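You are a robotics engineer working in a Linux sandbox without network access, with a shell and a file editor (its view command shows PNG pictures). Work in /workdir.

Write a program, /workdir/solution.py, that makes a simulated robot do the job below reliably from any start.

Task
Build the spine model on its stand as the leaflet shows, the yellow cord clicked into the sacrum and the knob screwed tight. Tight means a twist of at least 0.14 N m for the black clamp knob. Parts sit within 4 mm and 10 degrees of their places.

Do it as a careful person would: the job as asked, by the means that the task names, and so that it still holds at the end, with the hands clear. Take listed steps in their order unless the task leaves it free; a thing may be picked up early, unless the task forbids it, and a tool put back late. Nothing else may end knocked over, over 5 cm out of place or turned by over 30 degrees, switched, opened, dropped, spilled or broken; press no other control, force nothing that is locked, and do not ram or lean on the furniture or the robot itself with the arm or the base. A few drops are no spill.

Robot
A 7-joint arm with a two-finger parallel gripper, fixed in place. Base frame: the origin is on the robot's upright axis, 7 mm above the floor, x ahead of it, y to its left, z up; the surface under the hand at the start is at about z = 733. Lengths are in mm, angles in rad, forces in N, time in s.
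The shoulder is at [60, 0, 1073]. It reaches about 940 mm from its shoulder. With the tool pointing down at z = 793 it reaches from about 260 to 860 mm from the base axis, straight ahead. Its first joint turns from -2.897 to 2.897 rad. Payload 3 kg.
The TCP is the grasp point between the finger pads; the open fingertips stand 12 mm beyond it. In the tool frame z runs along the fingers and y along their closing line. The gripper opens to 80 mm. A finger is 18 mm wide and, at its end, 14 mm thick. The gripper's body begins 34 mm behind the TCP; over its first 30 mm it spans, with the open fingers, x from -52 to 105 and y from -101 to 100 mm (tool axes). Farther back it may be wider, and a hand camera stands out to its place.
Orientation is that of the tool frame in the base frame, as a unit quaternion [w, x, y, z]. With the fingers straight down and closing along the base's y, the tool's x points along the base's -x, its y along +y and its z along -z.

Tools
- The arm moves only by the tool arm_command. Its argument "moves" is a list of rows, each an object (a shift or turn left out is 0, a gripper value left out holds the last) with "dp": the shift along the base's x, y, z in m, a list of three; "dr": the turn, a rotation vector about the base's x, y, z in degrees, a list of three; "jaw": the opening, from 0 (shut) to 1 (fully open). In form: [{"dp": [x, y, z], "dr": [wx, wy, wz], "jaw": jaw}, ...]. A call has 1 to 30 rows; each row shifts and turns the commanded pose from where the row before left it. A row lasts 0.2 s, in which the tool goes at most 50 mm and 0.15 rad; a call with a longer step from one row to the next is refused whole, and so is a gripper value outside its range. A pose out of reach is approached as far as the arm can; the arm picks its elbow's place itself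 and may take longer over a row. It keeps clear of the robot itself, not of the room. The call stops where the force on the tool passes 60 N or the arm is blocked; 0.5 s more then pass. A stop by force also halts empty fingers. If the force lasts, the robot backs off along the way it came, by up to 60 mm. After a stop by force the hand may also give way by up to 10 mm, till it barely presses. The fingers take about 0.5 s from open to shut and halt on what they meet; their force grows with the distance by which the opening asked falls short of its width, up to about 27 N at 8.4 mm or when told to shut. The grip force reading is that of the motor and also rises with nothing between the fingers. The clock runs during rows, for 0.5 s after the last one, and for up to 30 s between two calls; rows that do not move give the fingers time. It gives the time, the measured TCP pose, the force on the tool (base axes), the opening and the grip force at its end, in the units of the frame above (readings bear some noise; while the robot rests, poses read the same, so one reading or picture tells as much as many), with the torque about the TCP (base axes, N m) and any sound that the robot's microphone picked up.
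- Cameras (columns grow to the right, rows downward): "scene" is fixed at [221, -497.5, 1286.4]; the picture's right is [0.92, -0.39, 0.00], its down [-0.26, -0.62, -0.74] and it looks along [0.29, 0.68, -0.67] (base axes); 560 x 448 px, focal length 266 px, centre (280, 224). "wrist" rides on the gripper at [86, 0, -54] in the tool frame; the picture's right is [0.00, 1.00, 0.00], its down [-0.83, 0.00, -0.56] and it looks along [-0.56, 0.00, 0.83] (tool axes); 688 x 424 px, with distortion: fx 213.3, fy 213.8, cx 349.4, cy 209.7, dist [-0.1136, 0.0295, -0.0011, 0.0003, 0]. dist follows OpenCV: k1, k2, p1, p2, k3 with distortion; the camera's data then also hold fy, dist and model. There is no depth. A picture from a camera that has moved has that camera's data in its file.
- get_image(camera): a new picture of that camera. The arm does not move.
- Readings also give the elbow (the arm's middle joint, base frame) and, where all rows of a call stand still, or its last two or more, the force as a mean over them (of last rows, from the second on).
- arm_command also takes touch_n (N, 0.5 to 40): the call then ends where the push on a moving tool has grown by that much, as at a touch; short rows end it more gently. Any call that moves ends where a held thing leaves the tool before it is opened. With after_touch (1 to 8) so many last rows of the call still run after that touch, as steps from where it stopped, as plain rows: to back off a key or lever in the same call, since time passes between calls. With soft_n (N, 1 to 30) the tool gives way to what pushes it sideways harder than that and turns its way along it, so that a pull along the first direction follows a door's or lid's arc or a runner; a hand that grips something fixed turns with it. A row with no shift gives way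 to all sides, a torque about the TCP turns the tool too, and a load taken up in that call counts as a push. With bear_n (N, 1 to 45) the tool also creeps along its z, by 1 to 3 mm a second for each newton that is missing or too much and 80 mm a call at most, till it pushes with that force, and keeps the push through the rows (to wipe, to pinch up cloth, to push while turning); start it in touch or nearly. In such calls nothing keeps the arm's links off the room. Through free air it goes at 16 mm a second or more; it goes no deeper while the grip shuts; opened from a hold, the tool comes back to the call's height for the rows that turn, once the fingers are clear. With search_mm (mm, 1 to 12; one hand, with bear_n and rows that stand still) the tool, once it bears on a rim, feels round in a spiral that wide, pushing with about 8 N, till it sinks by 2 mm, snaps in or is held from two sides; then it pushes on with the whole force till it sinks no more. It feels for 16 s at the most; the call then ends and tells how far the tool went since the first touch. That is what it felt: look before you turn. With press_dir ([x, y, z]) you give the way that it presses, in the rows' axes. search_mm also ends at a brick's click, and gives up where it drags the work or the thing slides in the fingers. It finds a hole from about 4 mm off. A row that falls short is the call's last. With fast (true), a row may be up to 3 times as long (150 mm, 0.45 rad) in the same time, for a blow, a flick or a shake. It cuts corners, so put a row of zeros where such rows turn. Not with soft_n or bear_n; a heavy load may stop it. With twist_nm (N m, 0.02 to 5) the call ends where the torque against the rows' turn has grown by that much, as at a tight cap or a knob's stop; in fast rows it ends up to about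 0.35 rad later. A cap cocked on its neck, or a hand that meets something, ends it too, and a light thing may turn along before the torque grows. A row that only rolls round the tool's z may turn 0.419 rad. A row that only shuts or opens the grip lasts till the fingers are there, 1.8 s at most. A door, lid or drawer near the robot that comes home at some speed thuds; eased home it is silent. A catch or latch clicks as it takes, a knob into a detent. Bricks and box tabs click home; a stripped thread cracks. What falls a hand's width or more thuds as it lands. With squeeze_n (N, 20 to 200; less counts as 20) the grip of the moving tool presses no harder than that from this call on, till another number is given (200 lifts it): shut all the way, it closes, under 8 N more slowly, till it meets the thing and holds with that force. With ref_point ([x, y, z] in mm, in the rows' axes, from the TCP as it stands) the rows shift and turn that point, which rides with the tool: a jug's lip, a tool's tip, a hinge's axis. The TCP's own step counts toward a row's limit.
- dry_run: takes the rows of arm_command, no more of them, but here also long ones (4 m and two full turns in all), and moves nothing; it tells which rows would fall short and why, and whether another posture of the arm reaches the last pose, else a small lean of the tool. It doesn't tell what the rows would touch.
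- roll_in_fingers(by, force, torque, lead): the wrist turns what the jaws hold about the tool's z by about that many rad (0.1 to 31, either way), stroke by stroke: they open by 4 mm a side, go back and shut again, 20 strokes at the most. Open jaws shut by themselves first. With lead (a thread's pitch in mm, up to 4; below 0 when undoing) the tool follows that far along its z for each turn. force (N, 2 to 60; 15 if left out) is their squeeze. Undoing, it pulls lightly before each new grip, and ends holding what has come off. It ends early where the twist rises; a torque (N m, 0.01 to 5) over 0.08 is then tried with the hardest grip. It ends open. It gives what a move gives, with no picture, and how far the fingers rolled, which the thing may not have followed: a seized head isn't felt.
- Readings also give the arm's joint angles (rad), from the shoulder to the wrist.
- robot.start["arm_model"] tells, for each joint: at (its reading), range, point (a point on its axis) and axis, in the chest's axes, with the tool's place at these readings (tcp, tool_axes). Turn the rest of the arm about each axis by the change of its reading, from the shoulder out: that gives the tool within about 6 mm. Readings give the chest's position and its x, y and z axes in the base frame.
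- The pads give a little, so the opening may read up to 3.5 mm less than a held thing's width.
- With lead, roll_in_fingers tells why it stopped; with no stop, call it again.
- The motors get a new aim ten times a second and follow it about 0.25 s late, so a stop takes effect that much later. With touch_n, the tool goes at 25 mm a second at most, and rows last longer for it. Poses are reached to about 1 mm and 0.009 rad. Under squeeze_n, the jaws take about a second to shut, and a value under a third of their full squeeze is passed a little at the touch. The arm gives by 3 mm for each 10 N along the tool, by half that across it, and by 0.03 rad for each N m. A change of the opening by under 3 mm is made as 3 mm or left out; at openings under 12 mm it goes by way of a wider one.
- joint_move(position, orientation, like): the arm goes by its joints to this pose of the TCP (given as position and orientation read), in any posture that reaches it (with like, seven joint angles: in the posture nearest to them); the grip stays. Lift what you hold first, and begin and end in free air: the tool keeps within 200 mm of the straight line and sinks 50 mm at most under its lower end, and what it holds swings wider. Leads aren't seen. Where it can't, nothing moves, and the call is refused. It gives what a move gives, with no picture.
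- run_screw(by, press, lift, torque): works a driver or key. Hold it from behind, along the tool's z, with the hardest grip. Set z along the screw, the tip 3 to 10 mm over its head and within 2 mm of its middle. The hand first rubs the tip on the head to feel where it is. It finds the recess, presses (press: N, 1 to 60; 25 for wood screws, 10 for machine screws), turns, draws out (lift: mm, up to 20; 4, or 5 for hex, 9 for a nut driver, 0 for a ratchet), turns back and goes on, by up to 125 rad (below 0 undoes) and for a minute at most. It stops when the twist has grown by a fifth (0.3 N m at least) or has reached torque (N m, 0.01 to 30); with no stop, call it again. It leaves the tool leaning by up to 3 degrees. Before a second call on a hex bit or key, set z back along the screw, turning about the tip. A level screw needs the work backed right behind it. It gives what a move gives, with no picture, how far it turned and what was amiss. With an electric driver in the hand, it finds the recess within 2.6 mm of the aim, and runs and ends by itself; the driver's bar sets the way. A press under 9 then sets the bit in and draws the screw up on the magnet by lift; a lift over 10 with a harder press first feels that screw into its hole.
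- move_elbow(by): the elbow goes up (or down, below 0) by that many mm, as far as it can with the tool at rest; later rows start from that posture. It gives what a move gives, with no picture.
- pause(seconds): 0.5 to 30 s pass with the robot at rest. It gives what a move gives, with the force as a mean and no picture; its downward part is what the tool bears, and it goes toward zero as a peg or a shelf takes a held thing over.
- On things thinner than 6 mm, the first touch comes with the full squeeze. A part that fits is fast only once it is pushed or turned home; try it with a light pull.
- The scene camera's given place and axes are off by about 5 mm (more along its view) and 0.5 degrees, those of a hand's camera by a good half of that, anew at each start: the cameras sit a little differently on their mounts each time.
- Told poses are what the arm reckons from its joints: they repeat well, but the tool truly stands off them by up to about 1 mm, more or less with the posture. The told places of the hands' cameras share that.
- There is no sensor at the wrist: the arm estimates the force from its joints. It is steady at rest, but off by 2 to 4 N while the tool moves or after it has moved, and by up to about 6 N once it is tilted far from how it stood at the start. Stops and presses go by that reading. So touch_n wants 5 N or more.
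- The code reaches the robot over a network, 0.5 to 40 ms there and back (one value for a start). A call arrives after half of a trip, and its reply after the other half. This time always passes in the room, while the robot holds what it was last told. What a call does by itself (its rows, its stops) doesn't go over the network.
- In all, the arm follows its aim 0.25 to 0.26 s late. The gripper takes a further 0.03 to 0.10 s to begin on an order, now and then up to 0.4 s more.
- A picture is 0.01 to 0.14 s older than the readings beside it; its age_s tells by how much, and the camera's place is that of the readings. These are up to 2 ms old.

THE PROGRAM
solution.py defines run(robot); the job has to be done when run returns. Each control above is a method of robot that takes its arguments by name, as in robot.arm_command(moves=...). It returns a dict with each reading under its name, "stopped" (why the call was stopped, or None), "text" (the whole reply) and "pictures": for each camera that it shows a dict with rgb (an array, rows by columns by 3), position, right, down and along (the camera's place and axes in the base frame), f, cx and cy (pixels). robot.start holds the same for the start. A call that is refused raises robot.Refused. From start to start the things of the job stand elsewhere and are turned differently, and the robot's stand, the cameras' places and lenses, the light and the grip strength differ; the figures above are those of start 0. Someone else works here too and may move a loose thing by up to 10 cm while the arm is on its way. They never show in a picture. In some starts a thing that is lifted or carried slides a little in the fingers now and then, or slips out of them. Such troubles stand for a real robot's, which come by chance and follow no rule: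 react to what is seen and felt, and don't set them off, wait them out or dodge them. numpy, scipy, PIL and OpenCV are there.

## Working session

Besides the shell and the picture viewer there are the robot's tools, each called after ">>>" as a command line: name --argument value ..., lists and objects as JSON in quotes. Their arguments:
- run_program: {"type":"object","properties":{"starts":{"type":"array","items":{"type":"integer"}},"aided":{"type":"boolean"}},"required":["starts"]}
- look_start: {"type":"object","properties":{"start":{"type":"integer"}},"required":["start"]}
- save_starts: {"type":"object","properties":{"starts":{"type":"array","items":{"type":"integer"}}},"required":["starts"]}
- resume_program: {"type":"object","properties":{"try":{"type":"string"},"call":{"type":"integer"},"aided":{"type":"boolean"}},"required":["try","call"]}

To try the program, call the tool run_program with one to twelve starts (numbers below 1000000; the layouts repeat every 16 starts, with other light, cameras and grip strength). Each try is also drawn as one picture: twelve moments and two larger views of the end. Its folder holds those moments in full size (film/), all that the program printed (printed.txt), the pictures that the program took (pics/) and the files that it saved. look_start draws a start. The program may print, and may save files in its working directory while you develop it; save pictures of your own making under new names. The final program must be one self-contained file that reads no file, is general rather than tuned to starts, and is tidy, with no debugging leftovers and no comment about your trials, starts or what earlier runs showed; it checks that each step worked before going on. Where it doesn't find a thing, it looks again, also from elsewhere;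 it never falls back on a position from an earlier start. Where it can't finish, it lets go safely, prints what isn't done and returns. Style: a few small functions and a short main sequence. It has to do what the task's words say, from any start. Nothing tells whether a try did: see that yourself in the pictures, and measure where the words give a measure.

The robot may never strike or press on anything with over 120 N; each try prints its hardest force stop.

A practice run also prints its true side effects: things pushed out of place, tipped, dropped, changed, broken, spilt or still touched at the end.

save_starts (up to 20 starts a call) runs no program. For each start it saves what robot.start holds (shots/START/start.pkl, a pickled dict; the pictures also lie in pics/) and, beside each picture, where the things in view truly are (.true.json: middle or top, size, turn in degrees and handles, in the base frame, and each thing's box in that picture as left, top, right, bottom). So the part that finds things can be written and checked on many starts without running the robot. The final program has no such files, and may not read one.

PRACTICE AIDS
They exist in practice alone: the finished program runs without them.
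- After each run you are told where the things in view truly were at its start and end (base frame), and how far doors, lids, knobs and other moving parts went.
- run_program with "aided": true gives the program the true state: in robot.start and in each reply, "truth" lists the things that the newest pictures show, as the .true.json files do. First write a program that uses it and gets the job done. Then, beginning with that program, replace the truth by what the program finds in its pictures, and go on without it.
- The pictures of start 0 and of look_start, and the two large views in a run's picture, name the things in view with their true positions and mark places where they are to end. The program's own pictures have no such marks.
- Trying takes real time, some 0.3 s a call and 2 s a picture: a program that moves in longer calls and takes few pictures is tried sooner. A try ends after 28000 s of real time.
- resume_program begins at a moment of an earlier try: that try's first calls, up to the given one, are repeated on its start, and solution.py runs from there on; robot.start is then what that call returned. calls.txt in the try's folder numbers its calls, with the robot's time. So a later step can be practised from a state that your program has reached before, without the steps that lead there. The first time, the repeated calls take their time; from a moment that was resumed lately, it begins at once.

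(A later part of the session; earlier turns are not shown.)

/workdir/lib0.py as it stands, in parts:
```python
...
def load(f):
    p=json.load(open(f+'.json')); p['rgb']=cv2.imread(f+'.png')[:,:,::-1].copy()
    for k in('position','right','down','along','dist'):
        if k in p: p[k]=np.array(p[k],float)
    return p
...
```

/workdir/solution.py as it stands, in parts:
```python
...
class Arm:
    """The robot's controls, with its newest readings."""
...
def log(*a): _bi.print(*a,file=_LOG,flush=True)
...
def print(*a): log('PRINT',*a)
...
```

```bash
cd /workdir && cat src/g_survey.py src/h_find.py src/i_hold.py
```

```text
# ---------------------------------------------------------------- looking round

TABLE_MIDDLE, TABLE_HALF = (550, 0), 950  # the square that is searched
RADII = (600, 440, 660, 520)              # of the arcs from which it is seen


def overview(arm, height, radius):
    """Pictures of the whole table from high above, and the table's colour."""
    def shoot(azimuth):
        pose = hand_pose(turn("z", azimuth) @ [radius, 0, 0] + [*arm.chain.shoulder[:2], height], azimuth, 12)
        if not arm.swing(pose, arm.chain.postures(pose, [0])[0]):
            raise Trouble("the arm was stopped while looking round")
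        return arm.picture()

    def is_table(picture, azimuth, distance):
        spot = turn("z", azimuth) @ [distance, 0, 0] + [*arm.chain.shoulder[:2], height - 390]
        bare, seen = picture.sample(colour_mask(picture, colour, "table").astype(np.float32),
                                    Grid(spot, 80, 8).points)
        return (bare * seen).sum() > 0.3 * seen.sum()

    arm.shift(UP * max(height - arm.pose[2, 3], 0))
    pictures = [arm.picture(), shoot(0)]
    colour = np.median(pictures[1].colour[30:250, 170:520].reshape(-1, 3), axis=0)
    for side in (-1, 1):
        pictures.append(shoot(side * 20))
        for azimuth in (side * 40, side * 60):
            if not any(is_table(pictures[-1], azimuth + side * 15, radius + more) for more in (0, 200)):
                break
            pictures.append(shoot(azimuth))
    return pictures, colour


def survey(arm, radius):
    """Find the table, the stand and every part, roughly."""
    guess = arm.chain.shoulder[2] - 333
    pictures, colour = overview(arm, guess + 390, radius)
    bench = Bench(colour, guess)
    map_table(bench, pictures, Grid([*TABLE_MIDDLE, bench.z], 1300, 4.0))
    set_stand(bench, find_stand(bench, pictures, TABLE_MIDDLE, TABLE_HALF, [0, 1, 2, 3, 4]))
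    take_stock(arm, bench, pictures, [other for other in RADII if other != radius][:2])
    if "cord" in bench.missing() or bench.missing().total() > 2:
        raise Trouble("could not make out every " + ", ".join(bench.missing()))
    return bench, pictures


def list_parts(bench, pictures):
    """Note all loose parts that can be made out in the pictures; returns the doubtful ones."""
    pictures = [picture.without(bench.model_posts(), bench.stand.at[2]) for picture in pictures]
    cord = "cord" not in bench.built and find_cord(bench, pictures, TABLE_MIDDLE, TABLE_HALF)
    bench.loose = [cord] if cord else [part for part in bench.loose if part.name == "cord"]
    if bench.loose:
        pictures = [picture.without(bench.posts_of(bench.loose[0])[:1], bench.z + 20) for picture in pictures]
    spotted = spot_parts(bench, pictures, TABLE_MIDDLE, TABLE_HALF)
    spotted += filter(None, [find_knob(bench, pictures, TABLE_MIDDLE, TABLE_HALF)])
    located = [locate_in(bench, pictures, part) for part in spotted]
    bench.loose += filter(None, located)
    log('parts', [p.name[:4] for p in bench.loose], [part for part, found in zip(spotted, located) if not found])
    return [part for part, found in zip(spotted, located) if not found]


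def take_stock(arm, bench, pictures, radii):
    """Note the loose parts, and add pictures from further arcs as long as some are missing."""
    doubtful = list_parts(bench, pictures)
    for radius in radii:
        if bench.missing():
            pictures += overview(arm, bench.z + 390, radius)[0]
            doubtful = list_parts(bench, pictures)
    bench.loose += [part for part in doubtful if part.kind in bench.missing()]


def set_stand(bench, values):
    bench.stand, bench.scale = Part("stand", values[:3], values[3]), values[4]
    bench.z = values[2] - bench.height("stand")
    bench.tip = np.append(values[:2], bench.z + ROD_HEIGHT * bench.scale)
    for part in bench.loose:
        if not part.tilt:
            part.at = bench.ground(part.at) + UP * bench.height(part.name)


def calibrate(arm, bench, pictures):
    """Look at a disc from all sides, then find the camera's true place from the holes seen."""
    discs = [part for part in bench.loose if part.kind == "disc"]
    tall = [bench.stand] + [part for part in bench.loose if part.name == "cord"]
    disc = max(discs, key=lambda d: min(240, *(apart(d.at, t.at) for t in tall))
               - 0.5 * abs(apart(d.at, arm.chain.shoulder) - 480))
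    azimuth = bearing(disc.at - arm.chain.shoulder)
    for yaw, lean in ((-95, 0), (-5, 0), (0, 30), (90, 0), (170, 0)):
        pictures.append(look_from(arm, bench, (
            hand_pose(disc.at + UP * height, azimuth + yaw + aside, lean)
            for height in (45, 80) for aside in (0, 20, -20))))
    pictures[:] = filter(None, pictures)
    for reach in (8.0, 2.5):
        adjust_mount(arm.mount, bench, pictures, reach)
    close = [p for p in pictures if np.linalg.norm(p.camera[:3, 3] - disc.at) < 220]
    holes = [find_hole(picture, disc.at, 2, 3.7 * bench.scale) for picture in close]
    log('disc', disc, bench.z, [h if h is None else h - disc.at for h in holes])
    if sum(hole is not None for hole in holes) < max(len(close) - 1, 3):
        raise Trouble("the disc that was looked at has been moved")
    set_stand(bench, find_stand(bench, pictures, bench.stand.at, 200, [0, 1, 3, 4]))


def adjust_mount(mount, bench, pictures, reach):
    """Fit the mount's error and the holes' places so that all sightings agree."""
    parts = [part for part in bench.loose if part.kind in ("disc", "vertebra", "sacrum")]
    sightings = []
    for picture in pictures:
        holes = [(index, find_hole(picture, part.at, reach, 3.7 * bench.scale))
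                 for index, part in enumerate(parts) if views_of([picture], part.at, 10, 0.6)]
        holes = [(index, hole) for index, hole in holes if hole is not None]
        if holes:
            indices, points = map(np.array, zip(*holes))
            doubt = np.hypot(0.2, 60 / np.linalg.norm(points - picture.camera[:3, 3], axis=1))
            sightings.append((picture, indices, picture.project(points), doubt[:, None]))
    before = np.array([part.at for part in parts])
    doubts = np.ravel([(15, 15, bench.height(part.name) / 20) for part in parts])

    def misses(numbers):
        mount[:] = pose_of(numbers[:3], Rotation.from_rotvec(numbers[3:6] / 500).as_matrix())
        points = before + numbers[6:].reshape(-1, 3)
        return np.concatenate([((picture.project(points[indices]) - pixels) / doubt).ravel()
                               for picture, indices, pixels, doubt in sightings]
                              + [numbers[:6] / 3, numbers[6:] / doubts])

    result = least_squares(misses, np.zeros(6 + before.size), loss="soft_l1", max_nfev=30)
    if np.median(np.abs(misses(result.x))) > 2:
        raise Trouble("the pictures do not agree with each other")
    for part, at in zip(parts, before + result.x[6:].reshape(-1, 3)):
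        part.at = at


def feel_height(arm, bench, point):
    """The true height of a surface that is believed to be at a point, by the shut fingertips."""
    arm.jaws(0)
    azimuth = bearing(point - arm.chain.shoulder)
    pose = go_to(arm, bench, (hand_pose(point + UP * 40, azimuth + yaw) for yaw in (0, 45, -45, 90, -90, 135)))
    if pose is None or arm.line(shifted(pose, UP * -52), 1.8, touch_n=7):
        raise Trouble("nothing was felt where the pictures showed it")
    height = arm.pose[2, 3] - 12
    arm.line(pose)
    arm.jaws(80)
    log('felt', point, height)
    return height


def measure_rod(arm, bench):
    """Feel the rod's height, which gives the kit's scale, and see where exactly it stands."""
    scale = (feel_height(arm, bench, bench.tip) - bench.z) / ROD_HEIGHT
    set_stand(bench, np.array([*bench.tip[:2], bench.z + HEIGHT["stand"] * scale, bench.stand.yaw, scale]))
    pictures = look_round(arm, bench, bench.tip, 4)
    plate = find_stand(bench, pictures, bench.stand.at, 240, [0, 1, 3])
    rod, share = fit_pole(pictures, [*plate[:2], bench.tip[2]], ROD_RADIUS * scale, np.arange(3, 60, 1.5), [0, 1])
    log('rod', plate, bench.tip, rod, share)
    if apart(plate, bench.tip) > 15:
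        raise Trouble("the stand has been moved")
    bench.rod_offset = (rod - plate)[:2] * (share > 0.3 and apart(rod, plate) < 3.5)
    set_stand(bench, plate + [*bench.rod_offset, 0, 0, 0])


def stand_seen(bench, pictures, yaw):
    """The stand's place, yaw and scale in new pictures; a light stand gets nudged by the work."""
    values, share = fit_outline(pictures, plate_model(), [*bench.stand.at, yaw, bench.scale], [0, 1, 3], (12, 6, 3, 2))
    if share < 0.4:
        values = find_stand(bench, pictures, bench.stand.at, 240, [0, 1, 3])
    values = values + [*bench.rod_offset, 0, 0, 0]
    log('stand', values[:2] - bench.tip[:2], round(values[3] - bench.stand.yaw, 1), round(share, 2))
    return values


def check_stand(arm, bench):
    """Look at the stand from all sides and note where it is now; returns the pictures."""
    for _ in range(3):
        pictures = look_round(arm, bench, bench.tip, 4)
        values = stand_seen(bench, pictures, bench.stand.yaw)
        moved = max(apart(values, bench.tip), abs(wrap(values[3] - bench.stand.yaw)))
        if moved > 0.6:
            set_stand(bench, values)
        if moved < 10:
            return pictures
    raise Trouble("the stand does not keep its place")


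def prepare(arm):
    """Survey the table, calibrate the camera and measure the rod; all again if that fails."""
    for radius in (600, 560, 640, 520, 600):
        bench, arm.mount = None, np.eye(4)
        try:
            bench, pictures = survey(arm, radius)
            spot = free_spots(arm, bench, bench.posts(), bench.stand.at)[0]
            level = feel_height(arm, bench, spot) + bench.height("stand")
            set_stand(bench, np.array([*bench.stand.at[:2], level, bench.stand.yaw, bench.scale]))
            calibrate(arm, bench, pictures)
            measure_rod(arm, bench)
            return bench
        except Trouble as trouble:
            print(f"Looking again: {trouble}.")
            if bench:
                rise(arm, bench)
    raise Trouble("the kit could not be made out")


def measure_cord(arm, bench, guess):
    """The upright cord whose top is near the guess, or None."""
    pictures = look_round(arm, bench, guess, 3)
    values, share = fit_pole(pictures, guess, CORD_RADIUS * bench.scale, np.geomspace(16, 170, 30), [0, 1, 3, 4])
    log('cord', guess, values[:3], values[3:] * 230, share)
    cord = Part("cord", values[:3])
    return cord if share > 0.5 and shows(bench, pictures, cord) else None


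def look_at(arm, bench, part):
    """Look closely at a part and note its exact pose; tells whether it is there."""
    if part.name == "cord" and not part.tilt:
        found = measure_cord(arm, bench, part.at)
    else:
        lying_cord = part.name == "cord"
        face = bench.ground(bench.middle(part)) + UP * (120 if lying_cord else bench.height(part.name))
        picture = look_from(arm, bench, over(arm, face, (130, 200, 300, 400)))
        found = picture and examine(bench, picture, Part(part.name, face))
    log('look_at', part, found)
    if found:
        part.name, part.at, part.yaw, part.tilt = found.name, found.at, found.yaw, found.tilt
    return bool(found)


def search(arm, bench, radii=RADII):
    """Look over the whole table again, and note where the loose things are now."""
    rise(arm, bench)
    take_stock(arm, bench, overview(arm, bench.z + 390, radii[0])[0], radii[1:3])


def find(arm, bench, name):
    """The nearest loose part of that name, freshly measured."""
    for attempt in range(len(RADII)):
        if attempt:
            search(arm, bench, np.roll(RADII, attempt - 1))
        alike = [part for part in bench.loose if part.name == name or part.kind == kind_of(name) == "vertebra"]
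        for part in sorted(alike, key=lambda p: (p.name != name, apart(p.at, bench.tip))):
            there = look_at(arm, bench, part)
            if there and part.name == name:
                return part
            if not there and not attempt:
                break
    raise Trouble(f"the {name} was not found")


# ---------------------------------------------------------------- taking hold

PAD = 7.5           # from the TCP on to where the pads meet a part
GUIDE_LEAN = -50    # leaning this far, the hand can follow a part all the way down the rod
FLAT_LEAN = 65      # and so it can leaning this far the other way, with the camera on top
UPRIGHT_DEPTH = 28  # how far under the rod's tip an upright hand can bring a part's top
# The point between the pads in the part's frame, the hand's yaws, the width beyond the oval's
# and a cost. The first grip fits the part; the others only serve to move it on the table.
GRIPS = {"disc": [((0, 0, -3), (90,), 2, 1), ((0, 0, -3), (0,), 1, 0),
                  ((0, 0, -3), (22, -22, 70, -70, 45, -45), 1, 4)],
         "vertebra": [((0, 0, -9), (90,), -1, 1), ((0, 0, -14), (90, -90), -1, 0),
                      ((0, 0, -14), (75, -75, 105, -105), -1, 3), ((0, 0, -3), (90, -90), 0, 4),
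                      ((3, 13, -10), (-28, 152), 26, 6), ((-3, 13, -10), (28, -152), 26, 6)],
         "sacrum": [((0, 11.3, -7), (0, 180), 20, 1), ((0, 11.3, -16), (0, 180), 20, 0)],
         "cord": [((0, 0, -23), (90, 75, 105), 0, 0)],
         "knob": [((0, 0, -8.5), range(0, 360, 45), 0.6, 0)]}
LEANS = (0, 5, -5, 12, -12, 22, -22, 32, -32, 42, 50)
FITTING_LEANS = {"disc": (0, -10, 10, -20), "vertebra": (0, -12, 12, -24, 24, -36), "cord": LEANS,
                 "sacrum": (GUIDE_LEAN, -42, FLAT_LEAN, -32, 0), "knob": (0,)}
TURNS = {"disc": (0, 180), "cord": range(0, 360, 30), "knob": range(0, 360, 45)}  # that change nothing
# For a fallen part: how far under its top it is gripped, how far it is turned back so that it
# settles on the next face, and the corners (y, z) that may touch the table first.
RIGHTING = {"vertebra": (15, 118, [(60, -10), (0, 0)]), "sacrum": (40, 65, [(28, -50)]),
            "knob": (9, 75, [(14, 0), (14, -18)]), "cord": (CORD_LENGTH / 2, 0, [(CORD_RADIUS, 0)])}


@dataclass
class Hold:
    """How a part is taken, and where it goes."""
    part: Part
    grip: np.ndarray    # the tool's pose in the part's frame
    width: float
    to_part: Way
    to_goal: Way

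    def opening(self, margin):
        return min(self.width + 2 * margin, 80)

    def in_tool(self, points):
        return place(np.linalg.inv(self.grip), points)


def grip_at(point, yaw, lean):
    return hand_pose(point, yaw, lean) @ upright(UP * -PAD, 0)


def leaned(pose, degrees):
    """The tool's pose once it has leaned over about the point between the pads."""
    return pose @ pose_of(UP * PAD, turn("y", degrees)) @ upright(UP * -PAD, 0)


def lean_of(pose):
    return np.degrees(np.arctan2(pose[2, 0], -pose[2, 2]))


def too_low_by(bench, pose):
    """How far the fingertips, the hand's body, the camera or the cable's plug are too near the table."""
    corners = [(9, 0, 12), (-9, 0, 12), (0, 100, -34), (0, -100, -34), (102, 0, -57), (-53, 0, -45)]
    return max(bench.z + 2.5 - place(pose, corners)[:, 2].min(), 0)


def load_of(bench, part, grip):
    balls = np.array(BODY[part.kind]) * bench.scale
    return np.column_stack([place(np.linalg.inv(grip), balls[:, :3]), balls[:, 3]]).tolist()


def entry_pose(bench, name):
    """A part's pose where its lower end just meets the rod, or the cord's its socket."""
    return upright((bench.socket if name == "cord" else bench.tip) + UP * bench.length(name), bench.stand.yaw)


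def paths_to_seat(bench, name, grip):
    """The tool's poses from where it lets a part go up to over the rod, the deepest path first."""
    entry, length = entry_pose(bench, name) @ grip, bench.length(name)
    above = [entry, shifted(entry, UP * 22)]
    if name in ("cord", "knob"):
        return [[shifted(entry, UP * -bench.scale * (SOCKET_DEPTH if name == "cord" else 8)), *above]]
    depth = bench.tip[2] - bench.stack_top()
    top = shifted(entry, UP * -min(length + UPRIGHT_DEPTH + grip[2, 3] - 4.5, depth))
    if depth - length - UPRIGHT_DEPTH < 30:
        return [[top, *above]]
    lean = GUIDE_LEAN - lean_of(top) if lean_of(top) < FLAT_LEAN - 1 else 0
    seat = entry[2, 3] - depth + (5 if kind_of(name) == "disc" else 0)
    return [[*(shifted(leaned(top, lean), UP * z) for z in np.linspace(seat + gap - top[2, 3], 0, 5)),
             leaned(top, lean - 3 * (lean < -1)), leaned(top, lean * 0.75), leaned(top, lean / 2), top, *above]
            for gap in (0, 12, 30, 55, 85, 125) if seat + gap < top[2, 3]] + [[top, *above]]


def plan_hold(arm, bench, part, goals, grips, leans, posts):
    """The best hold that can be taken at the part and brought to a goal, or None.

    goals gives, for a grip, the tool's paths down to the goal in order of preference."""
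    best, least, scale, ways = None, np.inf, bench.scale, {}

    def way(poses, opening, load):
        key = np.round(poses[0] + 0.0, 2).astype(str).tobytes(), round(lean_of(poses[-1]))
        if key not in ways:
            ways[key] = way_to(arm.chain, bench, poses, posts, opening, load)
        return ways[key]

    for lean, (point, yaws, extra, base) in product(leans, grips):
        base += min(abs(lean - leans[0]) / 6, leans.index(lean) * 1.5)
        for yaw, spin in product(yaws, TURNS.get(part.kind, (0,))):
            frame = part.pose @ upright(0 * UP, spin)
            grasp = frame @ grip_at(np.multiply(point, scale), yaw, lean)
            if too_low_by(bench, grasp) > 6 or best and base + best.to_goal.cost > least - 0.3:
                continue
            grasp = shifted(grasp, UP * too_low_by(bench, grasp))
            grip = np.linalg.inv(frame) @ grasp
            width = (2 * np.hypot(*grip[:2, 1] * OVAL[part.name]) + extra) * scale
            load = load_of(bench, part, grip)
            paths = goals(grip)
            to_part = paths and way([shifted(grasp, UP * up) for up in (0, 30, 60)], min(width + 24, 80), load)
            for rank, path in enumerate(paths if to_part else []):
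                cost = base + to_part.cost + 2 * rank
                to_goal = cost < least and way(path, min(width + 12, 80), load)
                if to_goal and cost + to_goal.cost < least:
                    best, least = Hold(part, grip, width, to_part, to_goal), cost + to_goal.cost
    return best


def plan_fitting(arm, bench, part, posts):
    """A hold that brings a part to the stand, or None; only the cord may lie for that."""
    grips, leans = GRIPS[part.kind][:1], FITTING_LEANS[part.kind]
    if part.tilt and part.name == "cord":
        grips = [(grips[0][0], range(0, 360, 30), 0, 0)]
        leans = [side + lean for lean in LEANS for side in (90, -90)]
    elif part.tilt:
        return None
    return plan_hold(arm, bench, part, lambda grip: paths_to_seat(bench, part.name, grip), grips, leans, posts)


def free_spots(arm, bench, posts, near):
    """A few places on the table within easy reach, the roomiest first."""
    spots = [np.append(arm.chain.shoulder[:2], bench.z) + turn("z", azimuth) @ [radius, 0, 0]
             for radius in range(400, 676, 25) for azimuth in range(-80, 81, 3)]

    def room(spot):
        gaps = np.hypot(*(posts[:, :2] - spot[:2]).T) - posts[:, 2] - 70 * (posts[:, 3] > bench.z + 70)
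        return min(gaps.min(), bench.inside(spot) - 20, 90) - apart(spot, near) / 40

    chosen = []
    for spot in sorted(spots, key=room, reverse=True):
        if all(apart(spot, other) > 70 for other in chosen) and (not chosen or room(spot) > 55):
            chosen.append(spot)
    return chosen[:3]


def plan_move(arm, bench, part, there, posts):
    """A hold that sets a part down elsewhere on the table, or None."""
    def goals(grip):
        goal = there.pose @ grip
        return [] if too_low_by(bench, goal) > 0.1 else [[shifted(goal, UP * up) for up in (0, 30, 60)]]

    if any((np.hypot(*(posts[:, :2] - (x, y)).T) < posts[:, 2] + r).any() for x, y, r, _ in bench.posts_of(there)):
        return None
    if not part.tilt:
        return plan_hold(arm, bench, part, goals, GRIPS[part.kind], LEANS, posts)
    leans = sorted(range(-175, 181, 5), key=lambda lean: abs(abs(lean) + part.tilt))
    return plan_hold(arm, bench, part, goals, [(UP * -RIGHTING[part.kind][0], (90, -90), 0, 0)], leans, posts)


def plan_fetching(arm, bench, part, posts):
    """A hold that brings a part to a free place from which it can be fitted, or None."""
    for spot, spin in product(free_spots(arm, bench, posts, part.at), (0, 90, -90, 180)):
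        there = Part(part.name, spot + UP * bench.height(part.name), part.yaw + spin)
        hold = plan_fitting(arm, bench, there, posts) and plan_move(arm, bench, part, there, posts)
        if hold:
            return hold
    return None


def plan_righting(arm, bench, part, posts):
    """A hold that turns a fallen part back, or at least lays it where that can be done; or None."""
    depth, angle, corners = RIGHTING[part.kind]
    for back, spot, yaw in product((angle, 0), free_spots(arm, bench, posts, part.at), (90, -90, 0, 180)):
        there = Part(part.name, 0 * UP, bearing(spot - arm.chain.shoulder) + yaw, part.tilt + back)
        held, *feet = place(there.pose, np.insert([(0, -depth), *corners], 0, 0, axis=1) * bench.scale)
        there.at = spot - [*held[:2], min(foot[2] for foot in feet)]
        hold = plan_move(arm, bench, part, there, posts)
        if hold:
            return hold
    return None


def pick_up(arm, bench, hold, leeway):
    """Take a part and, if it is as wide as it should be, lift it clear of its neighbours."""
    part, (grasp, near, above, _) = hold.part, hold.to_part.poses
    arm.jaws(hold.opening(12))
    travel(arm, bench, hold.to_part)
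    if not still_there(bench, arm.picture(), part):
        raise Trouble(f"the {part.name} has been moved")
    arm.settle(near, within=0.8)
    if not arm.line(shifted(grasp, UP), 4, touch_n=10):
        arm.line(above, 15)
        raise Trouble(f"the fingers met something beside the {part.name}")
    arm.settle(grasp)
    pose = grasp @ np.linalg.inv(hold.grip)
    arm.jaws(0)
    slip = (np.linalg.inv(grasp) @ arm.pose)[1, 3]
    hold.grip = np.linalg.inv(pose) @ shifted(arm.pose, -slip * arm.pose[:3, 1])
    log('grip', part.name, arm.opening, hold.width, hold.grip[:3, 3], round(lean_of(grasp)))
    if abs(arm.opening + 1 - hold.width) > leeway:
        arm.jaws(hold.opening(12))
        arm.line(above, 15)
        raise Trouble(f"the fingers did not close on the {part.name}")
    hold.width = arm.opening; arm.picture()
    bench.loose.remove(part)
    if part.name == "cord" and not part.tilt:
        bench.fixed.extend(bench.posts_of(part)[1:])
    arm.load = load_of(bench, part, hold.grip)
    if not arm.shift(UP * 60, 12):
        raise Trouble(f"the {part.name} did not come up")


def check_grip(arm, hold):
    if arm.opening < hold.width - 6:
        arm.load = []
        raise Trouble(f"the {hold.part.name} slipped out of the fingers")


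def still_there(bench, picture, part):
    """Check a part's place by its outline or, where that does not show, by its colour."""
    if part.tilt or not views_of([picture], part.at, 0, 0.3):
        return shows(bench, [picture], part)
    if part.name == "cord":
        model, values = pole_model(CORD_RADIUS * bench.scale, np.arange(16, 170, 5.0)), [*part.at, 0, 0]
    else:
        model, values = oval_model(part.name), [*part.at, part.yaw, bench.scale]
    values, share = fit_outline([picture], model, values, [0, 1], (2, 1))
    log('still', part.name, values[:3] - part.at, share)
    return share > 0.3 and apart(values, part.at) < 3


def let_go(arm, hold):
    arm.jaws(hold.opening(6))
    arm.load = []


def put_down(arm, bench, hold, way):
    """Set the held part on the table at the foot of a way."""
    check_grip(arm, hold)
    travel(arm, bench, way)
    arm.settle(way.poses[-2], within=0.8)
    arm.line(shifted(way.poses[0], UP * -2), 2.5, touch_n=8)
    check_grip(arm, hold)
    pose = arm.pose @ np.linalg.inv(hold.grip)
    let_go(arm, hold)
    arm.shift(UP * 60, 15)
    if hold.part.tilt:
        search(arm, bench)
    else:
        bench.loose.append(Part(hold.part.name, pose[:3, 3], bearing(pose[:3, 0])))


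def put_back(arm, bench, hold):
    """Return the held part to where it was taken, or else set it on whatever is under it."""
    try:
        put_down(arm, bench, hold, hold.to_part)
    finally:
        if arm.load:
            arm.shift(UP * (bench.z - arm.pose[2, 3]), 5, touch_n=8)
            let_go(arm, hold)
            arm.shift(UP * 60, 15)
```

```bash
cd /workdir && cat src/j_fit.py main.py
```

```text
# ---------------------------------------------------------------- building

STROKE = 270        # the wrist's turn with one grip on the knob
FREE_TURNS = 5.0    # that the knob surely makes before it seats
# Mean twists (N m) over so many rough readings that show the knob to be past 0.14 N m.
TIGHT = ((1, 0.42), (2, 0.3), (12, 0.17))


def feed(arm, bench, hold, level, step=2.0, push=10, slack=3.0):
    """Lower the hand to a level; where the held part catches, try a little to each side in turn."""
    goal = shifted(arm.pose, UP * (level - arm.pose[2, 3]))
    mouth = hold.in_tool(UP * -bench.length(hold.part.name))
    axis, twists = place(goal, mouth), (0,) if hold.part.kind in TURNS else (3, -3, 0)
    for offset, twist in zip([*circle(6) * 0.9, *circle(12) * 1.9, *circle(15) * 3, 0], cycle(twists)):
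        arm.shift(UP * (goal[2, 3] - arm.pose[2, 3]), step, touch_n=push)
        short = arm.pose[2, 3] - goal[2, 3]
        log('feed', hold.part.name, round(short, 1), arm.reply['force'], bool(arm.reply['stopped']))
        check_grip(arm, hold)
        if short < slack:
            return
        arm.shift(UP * 3)
        arm.settle(upright(axis + offset + UP * (short + 3), twist) @ shifted(goal, -axis), mouth, rounds=2)
    raise Trouble(f"the {hold.part.name} did not go on")


def lean_to(arm, lean):
    """Lean the hand while the rod keeps the part upright, so that it turns between the pads."""
    angle = lean - lean_of(arm.pose)
    count = 1 + int(abs(angle) / 3)
    arm.send([{"dr": (arm.pose[:3, 1] * angle / count).tolist()}] * count,
             ref_point=(arm.pose[:3, 2] * PAD).tolist())


def thread(arm, bench, hold):
    """Put a part over the rod and guide it down to its seat."""
    seat, top = hold.to_goal.poses[0], hold.to_goal.poses[-4]
    feed(arm, bench, hold, top[2, 3])
    if seat is not top:
        if lean_of(top) > lean_of(seat) + 1:
            lean_to(arm, GUIDE_LEAN - 3)
            lean_to(arm, GUIDE_LEAN)    # coming back frees the part, which has cocked on the rod
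        steps, ok = arm.chain.follow(arm.joints[None], np.array([hold.to_goal.poses[4::-1]]))
        log('model', ok, steps[0, -1], arm.chain.clearance(steps[0], bench.posts(), []).min())
        feed(arm, bench, hold, seat[2, 3], 5, 16, 5)
        log('real ', ok, arm.joints, 'gap', round(place(arm.pose, UP * PAD)[2] - place(hold.grip, UP * PAD)[2] - bench.height(hold.part.name) - bench.stack_top(), 1))
    let_go(arm, hold)


def plug_cord(arm, bench, hold):
    """Push the cord down into the sacrum till it is heard to click."""
    level, arm.sounds = hold.to_goal.poses[0][2, 3], ""
    feed(arm, bench, hold, arm.pose[2, 3] - 15, 1.5, 8, 5)
    arm.shift(UP * (level + 4 - arm.pose[2, 3]), 2, touch_n=15)
    if hold.part.tilt:  # off the table it could only be taken by the very fingertips
        arm.jaws(hold.opening(4))
        arm.shift(unit(arm.pose[:3, 2] * [1, 1, 0]) * 7, 2)
        arm.jaws(0)
    while "snap" not in arm.sounds and "click" not in arm.sounds:
        if arm.reply["force"][2] > 50 or arm.pose[2, 3] < level - 22:
            raise Trouble("the cord did not click in")
        arm.shift(UP * -3, 1)
    let_go(arm, hold)


def tighten(arm, bench, yaw, idle):
    """Turn the knob on by a stroke in small steps; tells whether it came tight.

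    Then the twist stops the hand or stays over the idle one, or the stand turns along though held down."""
    twists, stops = [], 0
    for _ in range(STROKE // 10):
        if stops:
            arm.shift(UP * -7, 2.6)  # a stop also ends the push
        stops = 0 if arm.roll(10, 2.6, twist_nm=0.35) else stops + 1
        twists.append(arm.reply["moment"][2] - idle)
        before, yaw = yaw, stand_seen(bench, [arm.picture()], yaw - 2)[3]
        log('tighten', stops, round(twists[-1], 2), round(yaw, 1), arm.reply['force'], knob_truth())
        if stops > 1 or wrap(before - yaw) > 7 or any(sum(twists[-count:]) > count * twist for count, twist in TIGHT):
            return True
    return False


def screw_knob(arm, bench, hold):
    """Run the knob down its thread stroke by stroke, bearing on it to keep the stand in place."""
    feed(arm, bench, hold, hold.to_goal.poses[0][2, 3], 1.5, 8, 5.5)
    level, places, twists = arm.pose[2, 3], [], []
    for stroke in range(12):
        let_go(arm, hold)
        arm.roll(np.degrees(arm.chain.low[6] + 0.35 - arm.joints[6]))
        places.append(stand_seen(bench, [arm.picture()], places[-1][3] if places else bench.stand.yaw))
        centre = bench.tip[:2] + (places[-1] - places[0])[:2] * (apart(places[-1], places[0]) > 0.8)
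        arm.settle(hand_pose([*centre, level - stroke * STROKE / 360], bearing(arm.pose[:3, 1]) - 90))
        arm.jaws(0)
        check_grip(arm, hold)
        rest = arm.reply["force"][2]
        arm.shift(UP * -10, 2.6)
        free = np.clip(FREE_TURNS * 360 * bench.scale - stroke * STROKE, 0, STROKE)
        if free:
            arm.roll(free)
            twists.append(arm.reply["moment"][2])
        log('stroke', stroke, twists[-1], arm.reply['force'], knob_truth())
        tight = not free and tighten(arm, bench, places[-1][3], np.median(twists))
        arm.shift(UP * np.clip((arm.reply["force"][2] - rest) / 2.6, 0, 10), 2.6)
        if tight:
            return let_go(arm, hold)
    raise Trouble("the knob did not come tight")


def draw_back(arm, hold):
    """Take the hand off the stand the way it came, with the part if that is still held."""
    top, above = hold.to_goal.poses[-4], hold.to_goal.poses[-2]
    if not arm.load:
        arm.jaws(hold.opening(6))
    if abs(lean_of(arm.pose) - lean_of(top)) > 4:
        arm.shift(UP * (leaned(top, lean_of(arm.pose) - lean_of(top))[2, 3] - arm.pose[2, 3]), 5 if arm.load else 25)
        lean_to(arm, lean_of(top))
    arm.shift(UP * (above[2, 3] - arm.pose[2, 3]), 5 if arm.load else 20)


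def put_on(arm, bench, hold):
    """Bring the held part to the stand and fit it."""
    name = hold.part.name
    travel(arm, bench, hold.to_goal)
    check_grip(arm, hold)
    sees_plate = abs(lean_of(arm.pose)) < 30
    if sees_plate and apart(stand_seen(bench, [arm.picture()], bench.stand.yaw), bench.tip) > 4:
        raise Trouble("the stand has been moved")
    try:
        arm.settle(shifted(entry_pose(bench, name) @ hold.grip, UP * 5), hold.in_tool(UP * -bench.length(name)))
        {"cord": plug_cord, "knob": screw_knob}.get(name, thread)(arm, bench, hold)
        log('seated', name); arm.picture()
    finally:
        draw_back(arm, hold)


def fit(arm, bench, name):
    """Put a part on the stand and return True; one that lies badly for that is only laid better."""
    part = find(arm, bench, name)
    posts = bench.posts(without=part)
    direct = plan_fitting(arm, bench, part, posts)
    hold = direct or (plan_righting if part.tilt else plan_fetching)(arm, bench, part, posts)
    if not hold:
        raise Trouble(f"the {name} is out of reach")
    try:
        pick_up(arm, bench, hold, 3 if direct else 14)
        if direct:
            put_on(arm, bench, hold)
        else:
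            put_down(arm, bench, hold, hold.to_goal)
    finally:
        if arm.load:
            put_back(arm, bench, hold)
    return bool(direct)


# ---------------------------------------------------------------- checking and correcting

def way_down(arm, bench, grasp, opening):
    """The way straight down along the rod to a grasp, or None."""
    heights = np.linspace(0, bench.tip[2] + 60 - grasp[2, 3], 6)
    return way_to(arm.chain, bench, [shifted(grasp, UP * up) for up in heights], bench.posts(), opening)


def nudge(arm, bench, moves, opening):
    """Grip at the stand and make the first of these small moves that is in reach; tells whether one was."""
    for start, end in moves:
        way = way_down(arm, bench, start, opening)
        if way:
            arm.jaws(opening)
            travel(arm, bench, way)
            if arm.line(shifted(start, UP * 20), 15) and arm.line(start, 3, touch_n=12):
                arm.settle(start)
                arm.jaws(0)
                arm.line(end, 3, 0.03)
                arm.jaws(opening)
            arm.shift(UP * (way.poses[-2][2, 3] - arm.pose[2, 3]), 20)
            return True
    return False


def straighten(arm, bench, part, askew):
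    """Turn the top disc or vertebra back about the rod, as far as the hand gets round it."""
    def grasp(yaw, lean):
        return part.pose @ grip_at(UP * (0.8 if part.kind == "disc" else -9), yaw, lean)

    opening = 2 * OVAL[part.name][0] * bench.scale + 16
    return nudge(arm, bench, (
        (grasp(yaw + angle * share, lean), grasp(yaw + angle * (share - 1), lean))
        for angle in np.clip(askew, [-50, -20], [50, 20]) for share in (0.5, 1, 0)
        for yaw, lean in ((90, 0), (90, GUIDE_LEAN), (-90, FLAT_LEAN))
        if way_down(arm, bench, grasp(yaw + angle * (share - 1), lean), opening)), opening)


def askew_by(bench, pictures, part):
    """How far the top disc or vertebra is turned from its place; a disc stands out only by its tint."""
    for picture in pictures if part.kind == "disc" else ():
        red, green, blue = (picture.rgb / np.exp([bench.colour[0], 0, bench.colour[1]])).transpose(2, 0, 1)
        tint = blue - np.maximum(red, green) if part.name == "grey disc" else red - 1.3 * green
        full = np.percentile(picture.sample(tint, [part.at + circle(24) * 10])[0], 75)
        picture.rgb = np.dstack([np.clip(tint / max(full, 1), 0, 0.8) * 60] * 3)
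    model = oval_model(part.name, 8 * (part.kind == "disc"))
    values = best_fit(pictures, model, ([*part.at, part.yaw + yaw, bench.scale] for yaw in range(-90, 90, 5)))
    values, share = fit_outline(pictures, model, values, [0, 1, 3, 4], (2, 1, 1))
    log('askew', part.name, round(values[3] - part.yaw, 1), round(share, 2), values[:2] - part.at[:2])
    return values[3] - part.yaw if share > 0.3 else 0


def find_socket(bench, pictures):
    guess = place(bench.stand.pose, np.array([0, CORD_OFFSET, HEIGHT["sacrum"]]) * bench.scale)
    holes = [find_hole(picture, guess, 4, 5.6 * bench.scale) for picture in pictures]
    log('socket', guess, holes)
    return np.mean([hole for hole in holes if hole is not None] or [guess], 0)


def inspect(arm, bench, name):
    """Whether a part is seen in its place on the stand; one that sits askew is turned straight."""
    for tries_left in range(5, -1, -1):
        log('inspect', name)
        views = check_stand(arm, bench)
        part = bench.seat(name)
        pictures = [view.without(bench.model_posts(), part.at[2]) for view in views]
        if not shows(bench, pictures, part):
            return False
        if name == "sacrum":
            bench.socket_offset = place(np.linalg.inv(bench.stand.pose), find_socket(bench, views))
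        askew = askew_by(bench, pictures, part) if part.kind in ("disc", "vertebra") else 0
        if abs(askew) < 6 or not tries_left or not straighten(arm, bench, part, askew):
            break
    if abs(askew) > 10:
        print(f"Not done: the {name} sits {abs(askew):.0f} degrees askew.")
    return True


def can_guide(arm, bench, shift):
    """Whether, with the stand shifted, the hand can guide the lowest bones nearly home."""
    shift = shift + 6 * unit((bench.tip - arm.chain.shoulder) * [1, 1, 0])

    def reaches(name, built):
        then = replace(bench, built=built, loose=[part for part in bench.loose if part.name not in built],
                       stand=replace(bench.stand, at=bench.stand.at + shift), tip=bench.tip + shift)
        point, yaws, *_ = GRIPS[kind_of(name)][0]
        return any(way_to(arm.chain, then, path, then.posts(), 70)
                   for lean, yaw in product(FITTING_LEANS[kind_of(name)], yaws)
                   for path in paths_to_seat(then, name, grip_at(np.multiply(point, bench.scale), yaw, lean))[3:4])

    return reaches("sacrum", []) and reaches("L5", ORDER[:3])


def draw_stand_in(arm, bench):
    """Slide a stand that is too far off a little nearer, by the foot of its rod."""
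    def is_free(shift):
        return all(apart(part.at, place(bench.stand.pose, (x, y, 0)) + shift) > radius + 34
                   for part in bench.loose for x, y, radius, _ in POSTS["stand"])

    inward = bearing(arm.chain.shoulder - bench.tip)
    shifts = [turn("z", inward + aside) @ [by, 0, 0] for by in (20, 35, 47, 65) for aside in (0, 20, -20)]
    shift = next((shift for shift in [0 * UP, *filter(is_free, shifts)] if can_guide(arm, bench, shift)), 0 * UP)
    grasps = [grip_at(bench.stand.at + UP * 60, inward + yaw, GUIDE_LEAN) for yaw in (120, -120, 90, -90, 180)]
    log('DRAW', shift)
    if shift.any() and nudge(arm, bench, [(grasp, shifted(grasp, shift)) for grasp in grasps], 40):
        bench.stand.at, bench.tip = bench.stand.at + shift, bench.tip + shift
        check_stand(arm, bench)


def do_step(arm, bench, name):
    """Do one step of the leaflet; after any trouble, look at everything again and try anew."""
    upset = False
    for _ in range(9):
        save(arm, bench)
        try:
            if upset and inspect(arm, bench, name) and name not in ("cord", "knob"):
                return
            if upset:
                search(arm, bench)
            upset = False
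            if not fit(arm, bench, name):
                continue
            if inspect(arm, bench, name):
                return
            raise Trouble(f"the {name} is not seen in its place")
        except Trouble as trouble:
            print(f"Trying again: {trouble}.")
            log('TROUBLE', trouble)
            upset = True
    raise Trouble(f"the {name} could not be fitted")


def run(robot):
    arm, done = Arm(robot), []
    try:
        bench = prepare(arm)
        done = bench.built
        draw_stand_in(arm, bench)
        for name in ORDER:
            do_step(arm, bench, name)
            done.append(name)
        rise(arm, bench)
        print("The spine model is built.")
    except (Trouble, robot.Refused) as trouble:
        print(f"Stopped: {trouble}. Not done: {', '.join(ORDER[len(done):]) or 'raising the hand'}.")
```

```bash
mkdir -p /tmp/t && cd /tmp/t && mkdir -p start0 && cd start0 && python3 -c "
import importlib.util,pickle
s=importlib.util.spec_from_file_location('s','/workdir/solution.py'); m=importlib.util.module_from_spec(s); import sys; sys.modules['s']=m; s.loader.exec_module(m)
m.log('x'); m.print('y')
class R: pass
r=R(); r.start=pickle.load(open('/workdir/shots/0/start.pkl','rb')); m.Arm(r)
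"; cat log.txt
```

```text
x
PRINT y
   > 0 0.0 (0) [517.4, -4.8, 1019.2] F [0.0, 0.0, 0.0] Mz 0.0 w 80.0 q [-0.   -0.2  -0.01  2.44  0.    0.9  -0.01] 
```

>>> run_program --starts '[0,5,10,13]' --aided true

```text
start 0: the program ran to its end; ended at 502 s after 327 calls; force stops 0; side effects: none; picture: runs/026_start0/film.png
truly, at the start (base frame, mm): model stand middle [476.0, -76.0, 881.0], turned 113.0 degrees; model sacrum middle [695.0, 102.0, 758.0], turned 25.0 degrees; grey spinal disc middle [583.0, -302.0, 738.0], turned 54.0 degrees; red tipped vertebra middle [691.0, 583.0, 748.0], turned -140.0 degrees; red spinal disc middle [522.0, 139.0, 738.0], turned 126.0 degrees; orange tipped vertebra middle [374.0, 278.0, 748.0], turned -131.0 degrees; grey spinal disc middle [747.0, -256.0, 738.0], turned 84.0 degrees; green tipped vertebra middle [735.0, 262.0, 748.0], turned -48.0 degrees; grey spinal disc middle [443.0, -224.0, 738.0], turned -115.0 degrees; blue tipped vertebra middle [875.0, -210.0, 748.0], turned -152.0 degrees; grey spinal disc middle [721.0, -66.0, 738.0], turned 148.0 degrees; purple tipped vertebra middle [355.0, 485.0, 748.0], turned -48.0 degrees; grey spinal disc middle [794.0, 8.0, 738.0], turned -26.0 degrees; black tipped vertebra middle [619.0, 386.0, 748.0], turned 32.0 degrees; yellow spinal cord rod middle [798.0, -147.0, 861.0], turned 13.0 degrees; black clamp knob middle [811.0, -81.0, 742.0], turned -99.0 degrees
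truly, at the end (base frame, mm):

start 5: the program ran to its end; ended at 4566 s after 3047 calls; force stops 0; side effects: none; picture: runs/026_start5/film.png
truly, at the start (base frame, mm): model stand middle [710.0, -41.0, 896.0], turned -68.0 degrees; model sacrum middle [594.0, 190.0, 768.0], turned 97.0 degrees; grey spinal disc middle [571.0, -495.0, 747.0], turned 128.0 degrees; red tipped vertebra middle [699.0, 441.0, 758.0], turned 87.0 degrees; red spinal disc middle [520.0, -139.0, 747.0], turned -175.0 degrees; orange tipped vertebra middle [462.0, 213.0, 758.0], turned 41.0 degrees; grey spinal disc middle [408.0, -152.0, 747.0], turned -171.0 degrees; green tipped vertebra middle [724.0, 281.0, 758.0], turned -148.0 degrees; grey spinal disc middle [467.0, -215.0, 747.0], turned -141.0 degrees; blue tipped vertebra middle [639.0, -218.0, 758.0], turned -60.0 degrees; grey spinal disc middle [667.0, -438.0, 747.0], turned 15.0 degrees; purple tipped vertebra middle [777.0, 154.0, 758.0], turned -94.0 degrees; grey spinal disc middle [835.0, -413.0, 747.0], turned 122.0 degrees; black tipped vertebra middle [446.0, 19.0, 758.0], turned -14.0 degrees; yellow spinal cord rod middle [749.0, -282.0, 875.0], turned 5.0 degrees; black clamp knob middle [690.0, -350.0, 751.0], turned -65.0 degrees
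truly, at the end (base frame, mm): model stand middle [710.0, -41.0, 896.0], turned -68.0 degrees; model sacrum middle [713.0, -40.0, 784.0], turned 114.0 degrees; grey spinal disc middle [571.0, -495.0, 747.0], turned 128.0 degrees; red tipped vertebra middle [737.0, 483.0, 783.0], turned -46.0 degrees; red spinal disc middle [520.0, -139.0, 747.0], turned -175.0 degrees; orange tipped vertebra middle [462.0, 213.0, 758.0], turned 41.0 degrees; grey spinal disc middle [394.0, -200.0, 747.0], turned 172.0 degrees; green tipped vertebra middle [724.0, 281.0, 758.0], turned -148.0 degrees; grey spinal disc middle [700.0, -45.0, 816.0], turned 112.0 degrees; blue tipped vertebra middle [650.0, -218.0, 758.0], turned -70.0 degrees; grey spinal disc middle [667.0, -438.0, 747.0], turned 15.0 degrees; purple tipped vertebra middle [777.0, 154.0, 758.0], turned -94.0 degrees; grey spinal disc middle [835.0, -413.0, 747.0], turned 122.0 degrees; black tipped vertebra middle [-21.0, -208.0, 62.0], turned 151.0 degrees; yellow spinal cord rod middle [628.0, -154.0, 761.0], turned 11.0 degrees; black clamp knob middle [616.0, -181.0, 751.0], turned 142.0 degrees

start 10: the program ran to its end; ended at 4861 s after 3163 calls; force stops 0; side effects: lum knob is still touched; picture: runs/026_start10/film.png
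truly, at the start (base frame, mm): model stand middle [475.0, 116.0, 880.0], turned 121.0 degrees; model sacrum middle [336.0, 582.0, 765.0], turned 66.0 degrees; grey spinal disc middle [795.0, 325.0, 746.0], turned -161.0 degrees; red tipped vertebra middle [556.0, 546.0, 756.0], turned 115.0 degrees; red spinal disc middle [669.0, 19.0, 746.0], turned 5.0 degrees; orange tipped vertebra middle [293.0, 330.0, 756.0], turned 87.0 degrees; grey spinal disc middle [579.0, -25.0, 746.0], turned -35.0 degrees; green tipped vertebra middle [630.0, 139.0, 756.0], turned 132.0 degrees; grey spinal disc middle [555.0, 365.0, 746.0], turned 158.0 degrees; blue tipped vertebra middle [620.0, -104.0, 756.0], turned -166.0 degrees; grey spinal disc middle [492.0, -229.0, 746.0], turned -95.0 degrees; purple tipped vertebra middle [557.0, 661.0, 756.0], turned 8.0 degrees; grey spinal disc middle [795.0, -39.0, 746.0], turned 111.0 degrees; black tipped vertebra middle [450.0, 452.0, 756.0], turned -100.0 degrees; yellow spinal cord rod middle [721.0, -33.0, 861.0], turned 11.0 degrees; black clamp knob middle [810.0, -101.0, 750.0], turned -138.0 degrees
truly, at the end (base frame, mm): model stand middle [476.0, 118.0, 880.0], turned 123.0 degrees; model sacrum middle [474.0, 118.0, 780.0], turned -57.0 degrees; red tipped vertebra middle [453.0, 253.0, 754.0], turned -62.0 degrees; red spinal disc middle [743.0, 42.0, 746.0], turned -55.0 degrees; orange tipped vertebra middle [293.0, 330.0, 756.0], turned 87.0 degrees; grey spinal disc middle [483.0, 123.0, 808.0], turned -58.0 degrees; green tipped vertebra middle [631.0, 139.0, 756.0], turned 132.0 degrees; blue tipped vertebra middle [620.0, -104.0, 756.0], turned -166.0 degrees; grey spinal disc middle [492.0, -229.0,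 746.0], turned -95.0 degrees; purple tipped vertebra middle [557.0, 661.0, 756.0], turned 8.0 degrees; grey spinal disc middle [795.0, -39.0, 746.0], turned 111.0 degrees; black tipped vertebra middle [450.0, 452.0, 756.0], turned -100.0 degrees; yellow spinal cord rod middle [568.0, 142.0, 746.0], turned -143.0 degrees; black clamp knob middle [75.0, -89.0, 748.0], turned -6.0 degrees

start 13: the program ran to its end; ended at 2453 s after 1489 calls; force stops 0; side effects: lum sacrum on the floor; picture: runs/026_start13/film.png
truly, at the start (base frame, mm): model stand middle [649.0, 158.0, 882.0], turned -69.0 degrees; model sacrum middle [418.0, -27.0, 764.0], turned 71.0 degrees; grey spinal disc middle [518.0, 142.0, 745.0], turned 8.0 degrees; red tipped vertebra middle [601.0, 551.0, 755.0], turned -130.0 degrees; red spinal disc middle [625.0, -17.0, 745.0], turned 112.0 degrees; orange tipped vertebra middle [428.0, 114.0, 755.0], turned 85.0 degrees; grey spinal disc middle [838.0, -134.0, 745.0], turned 20.0 degrees; green tipped vertebra middle [706.0, 382.0, 755.0], turned 81.0 degrees; grey spinal disc middle [647.0, -240.0, 745.0], turned 26.0 degrees; blue tipped vertebra middle [815.0, -6.0, 755.0], turned -45.0 degrees; grey spinal disc middle [647.0, -356.0, 745.0], turned 78.0 degrees; purple tipped vertebra middle [312.0, 250.0, 755.0], turned -2.0 degrees; grey spinal disc middle [748.0, -234.0, 745.0], turned 123.0 degrees; black tipped vertebra middle [445.0, 537.0, 755.0], turned 149.0 degrees; yellow spinal cord rod middle [742.0, -123.0, 863.0], turned 12.0 degrees; black clamp knob middle [615.0, -138.0, 749.0], turned -77.0 degrees
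truly, at the end (base frame, mm): model stand middle [649.0, 158.0, 882.0], turned -69.0 degrees; model sacrum middle [121.0, -811.0, 26.0], turned -16.0 degrees; grey spinal disc middle [518.0, 142.0, 745.0], turned 8.0 degrees; red tipped vertebra middle [601.0, 551.0, 755.0], turned -130.0 degrees; red spinal disc middle [625.0, -17.0, 745.0], turned 112.0 degrees; orange tipped vertebra middle [428.0, 114.0, 755.0], turned 85.0 degrees; grey spinal disc middle [838.0, -134.0, 745.0], turned 20.0 degrees; green tipped vertebra middle [706.0, 382.0, 755.0], turned 81.0 degrees; grey spinal disc middle [647.0, -240.0, 745.0], turned 26.0 degrees; blue tipped vertebra middle [815.0, -6.0, 755.0], turned -45.0 degrees; grey spinal disc middle [647.0, -356.0, 745.0], turned 78.0 degrees; purple tipped vertebra middle [312.0, 250.0, 755.0], turned -2.0 degrees; grey spinal disc middle [748.0, -234.0, 745.0], turned 123.0 degrees; black tipped vertebra middle [445.0, 537.0, 755.0], turned 149.0 degrees; yellow spinal cord rod middle [742.0, -123.0, 863.0], turned 12.0 degrees; black clamp knob middle [615.0, -138.0, 749.0], turned -77.0 degrees
```

```bash
cd /workdir; for s in 0 5 10 13; do echo == $s; grep -E "DROPPED|DONE|FAILED|KNOBON|TROUBLE|CRASH|Error|^grip" runs/026_start$s/log.txt | cut -c1-200; done
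```

```text
== 0
grip sacrum 57.0 57.59676030994607 [-5.8  11.42 -2.35] -50
DROPPED sacrum [ 690.   97. 1153.] []
TROUBLE the sacrum slipped out of the fingers
TROUBLE the sacrum has been moved
TROUBLE the sacrum has been moved
TROUBLE the sacrum has been moved
TROUBLE the sacrum has been moved
TROUBLE the sacrum has been moved
TROUBLE the sacrum has been moved
TROUBLE the sacrum has been moved
TROUBLE the sacrum has been moved
FAILED sacrum the sacrum could not be fitted
== 5
grip sacrum 59.5 59.90394266039382 [-5.61 11.88 -2.77] -50
DROPPED sacrum [ 594.  185. 1174.] []
TROUBLE the sacrum slipped out of the fingers
grip sacrum 59.5 59.903942660393824 [ 6.51 11.88 -2.77] -50
DONE sacrum
grip cord 10.5 10.509463624630495 [  0.    -0.23 -16.75] 0
DROPPED cord [ 628. -232. 1349.] [('model sa', [713, -40, 784], 114, 180), ('yellow s', [628, -166, 763], 25, 98)]
TROUBLE the cord slipped out of the fingers
TROUBLE the cord was not found
TROUBLE the cord was not found
TROUBLE the cord was not found
TROUBLE the cord was not found
TROUBLE the cord was not found
TROUBLE the cord was not found
TROUBLE the cord was not found
TROUBLE the cord was not found
FAILED cord the cord could not be fitted
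grip grey disc 49.0 49.814857580748544 [-0.    0.35  4.67] 0
DROPPED grey disc [ 566. -143. 1144.] [('model sa', [713, -40, 784], 114, 180), ('yellow s', [628, -165, 762], 25, 98)]
TROUBLE the grey disc slipped out of the fingers
grip grey disc 49.0 49.814857580748544 [-0.    0.12  4.17] 0
DONE grey disc
grip L5 54.2 55.91034648303423 [ 0.    0.06 -1.84] 0
DROPPED L5 [ 673.  407. 1149.] [('model sa', [713, -40, 784], 114, 180), ('red tipp', [737, 482, 783], -46, 90), ('yellow s', [628, -165, 762], 25, 98)]
TROUBLE the L5 slipped out of the fingers
TROUBLE the L5 was not found
TROUBLE the L5 was not found
TROUBLE the L5 was not found
TROUBLE the L5 was not found
TROUBLE the L5 was not found
TROUBLE the L5 was not found
TROUBLE the L5 was not found
TROUBLE the L5 was not found
FAILED L5 the L5 could not be fitted
grip knob 28.0 29.42649814896539 [ 0.31 -0.31 -1.94] 5
grip knob 27.6 29.426498148965386 [ 0.31 -0.   -1.54] 0
DROPPED knob [ 606. -227. 1141.] [('model sa', [713, -40, 784], 114, 180), ('red tipp', [737, 483, 783], -46, 90), ('yellow s', [633, -152, 761], 18, 98)]
TROUBLE the knob slipped out of the fingers
TROUBLE the fingers met something beside the knob
TROUBLE the knob was not found
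TROUBLE the knob was not found
TROUBLE the knob was not found
TROUBLE the knob was not found
TROUBLE the knob was not found
TROUBLE the knob was not found
FAILED knob the knob could not be fitted
== 10
grip sacrum 52.8 53.355604875257335 [-5.43 10.58 -1.9 ] -50
DROPPED sacrum [ 442.  245. 1136.] [('model sa', [287, 254, 765], -149, 180)]
TROUBLE the sacrum slipped out of the fingers
TROUBLE the sacrum was not found
TROUBLE the sacrum was not found
TROUBLE the sacrum was not found
TROUBLE the sacrum was not found
TROUBLE the sacrum was not found
grip sacrum 52.8 53.355604875257335 [ 6.02 10.58 -1.7 ] -50
DONE sacrum
grip cord 9.3 9.360632434255672 [ -0.    -0.02 -14.77] 0
DROPPED cord [ 654.   10. 1290.] []
TROUBLE the cord slipped out of the fingers
TROUBLE the cord is out of reach
TROUBLE the cord is out of reach
TROUBLE the cord is out of reach
TROUBLE the cord is out of reach
TROUBLE the cord is out of reach
grip cord 7.8 9.360632434255672 [  8.68   5.01 -21.31] 0
TROUBLE the cord slipped out of the fingers
grip cord 7.8 9.360632434255672 [  9.81   5.66 -22.84] 12
TROUBLE the cord did not click in
grip cord 7.8 9.36063243425567 [ 11.02   6.36 -24.14] 22
TROUBLE the cord slipped out of the fingers
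FAILED cord the cord could not be fitted
grip grey disc 43.2 44.36939773837189 [0.   2.02 6.74] 10
DROPPED grey disc [ 580.  -24. 1110.] [('model sa', [473, 116, 780], -57, 180), ('yellow s', [568, 142, 746], -143, 90)]
TROUBLE the grey disc slipped out of the fingers
grip grey disc 41.7 42.14775781567571 [ 0.   -0.01  5.34] 0
grip grey disc 43.5 44.36939773837189 [ 0.   -0.81  5.34] 0
DONE grey disc
grip L5 48.0 49.79856455024018 [-0.    0.49 -0.64] 0
DROPPED L5 [ 576.  554. 1114.] [('model sa', [474, 118, 780], -57, 180), ('yellow s', [568, 142, 746], -143, 90)]
TROUBLE the L5 slipped out of the fingers
grip L5 48.3 49.79856455024018 [-0.    0.09 -0.54] 0
TROUBLE the L5 slipped out of the fingers
TROUBLE the L5 is out of reach
TROUBLE the L5 is out of reach
TROUBLE the L5 is out of reach
TROUBLE the L5 is out of reach
TROUBLE the L5 is out of reach
TROUBLE the L5 is out of reach
TROUBLE the L5 is out of reach
FAILED L5 the L5 could not be fitted
grip knob 25.2 26.20977081591588 [ 0.02  0.   -0.35] 0
DROPPED knob [ 641.   14. 1106.] [('model sa', [474, 118, 780], -57, 180), ('red tipp', [453, 253, 754], -62, 176), ('yellow s', [568, 142, 746], -143, 90), ('black cl', [75, -89, 748], -6, 180)]
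TROUBLE the knob slipped out of the fingers
TROUBLE the knob is out of reach
TROUBLE the knob is out of reach
TROUBLE the knob was not found
TROUBLE the knob was not found
TROUBLE the knob was not found
TROUBLE the knob was not found
TROUBLE the knob was not found
TROUBLE the knob was not found
FAILED knob the knob could not be fitted
== 13
grip sacrum 54.7 55.2535722065626 [-5.61 10.95 -2.47] -50
DROPPED sacrum [ 417.  -34. 1145.] [('model sa', [121, -811, 26], -16, 90)]
TROUBLE the sacrum slipped out of the fingers
TROUBLE the sacrum was not found
TROUBLE the sacrum was not found
TROUBLE the sacrum was not found
TROUBLE the sacrum was not found
TROUBLE the sacrum was not found
TROUBLE the sacrum was not found
TROUBLE the sacrum was not found
TROUBLE the sacrum was not found
FAILED sacrum the sacrum could not be fitted
```

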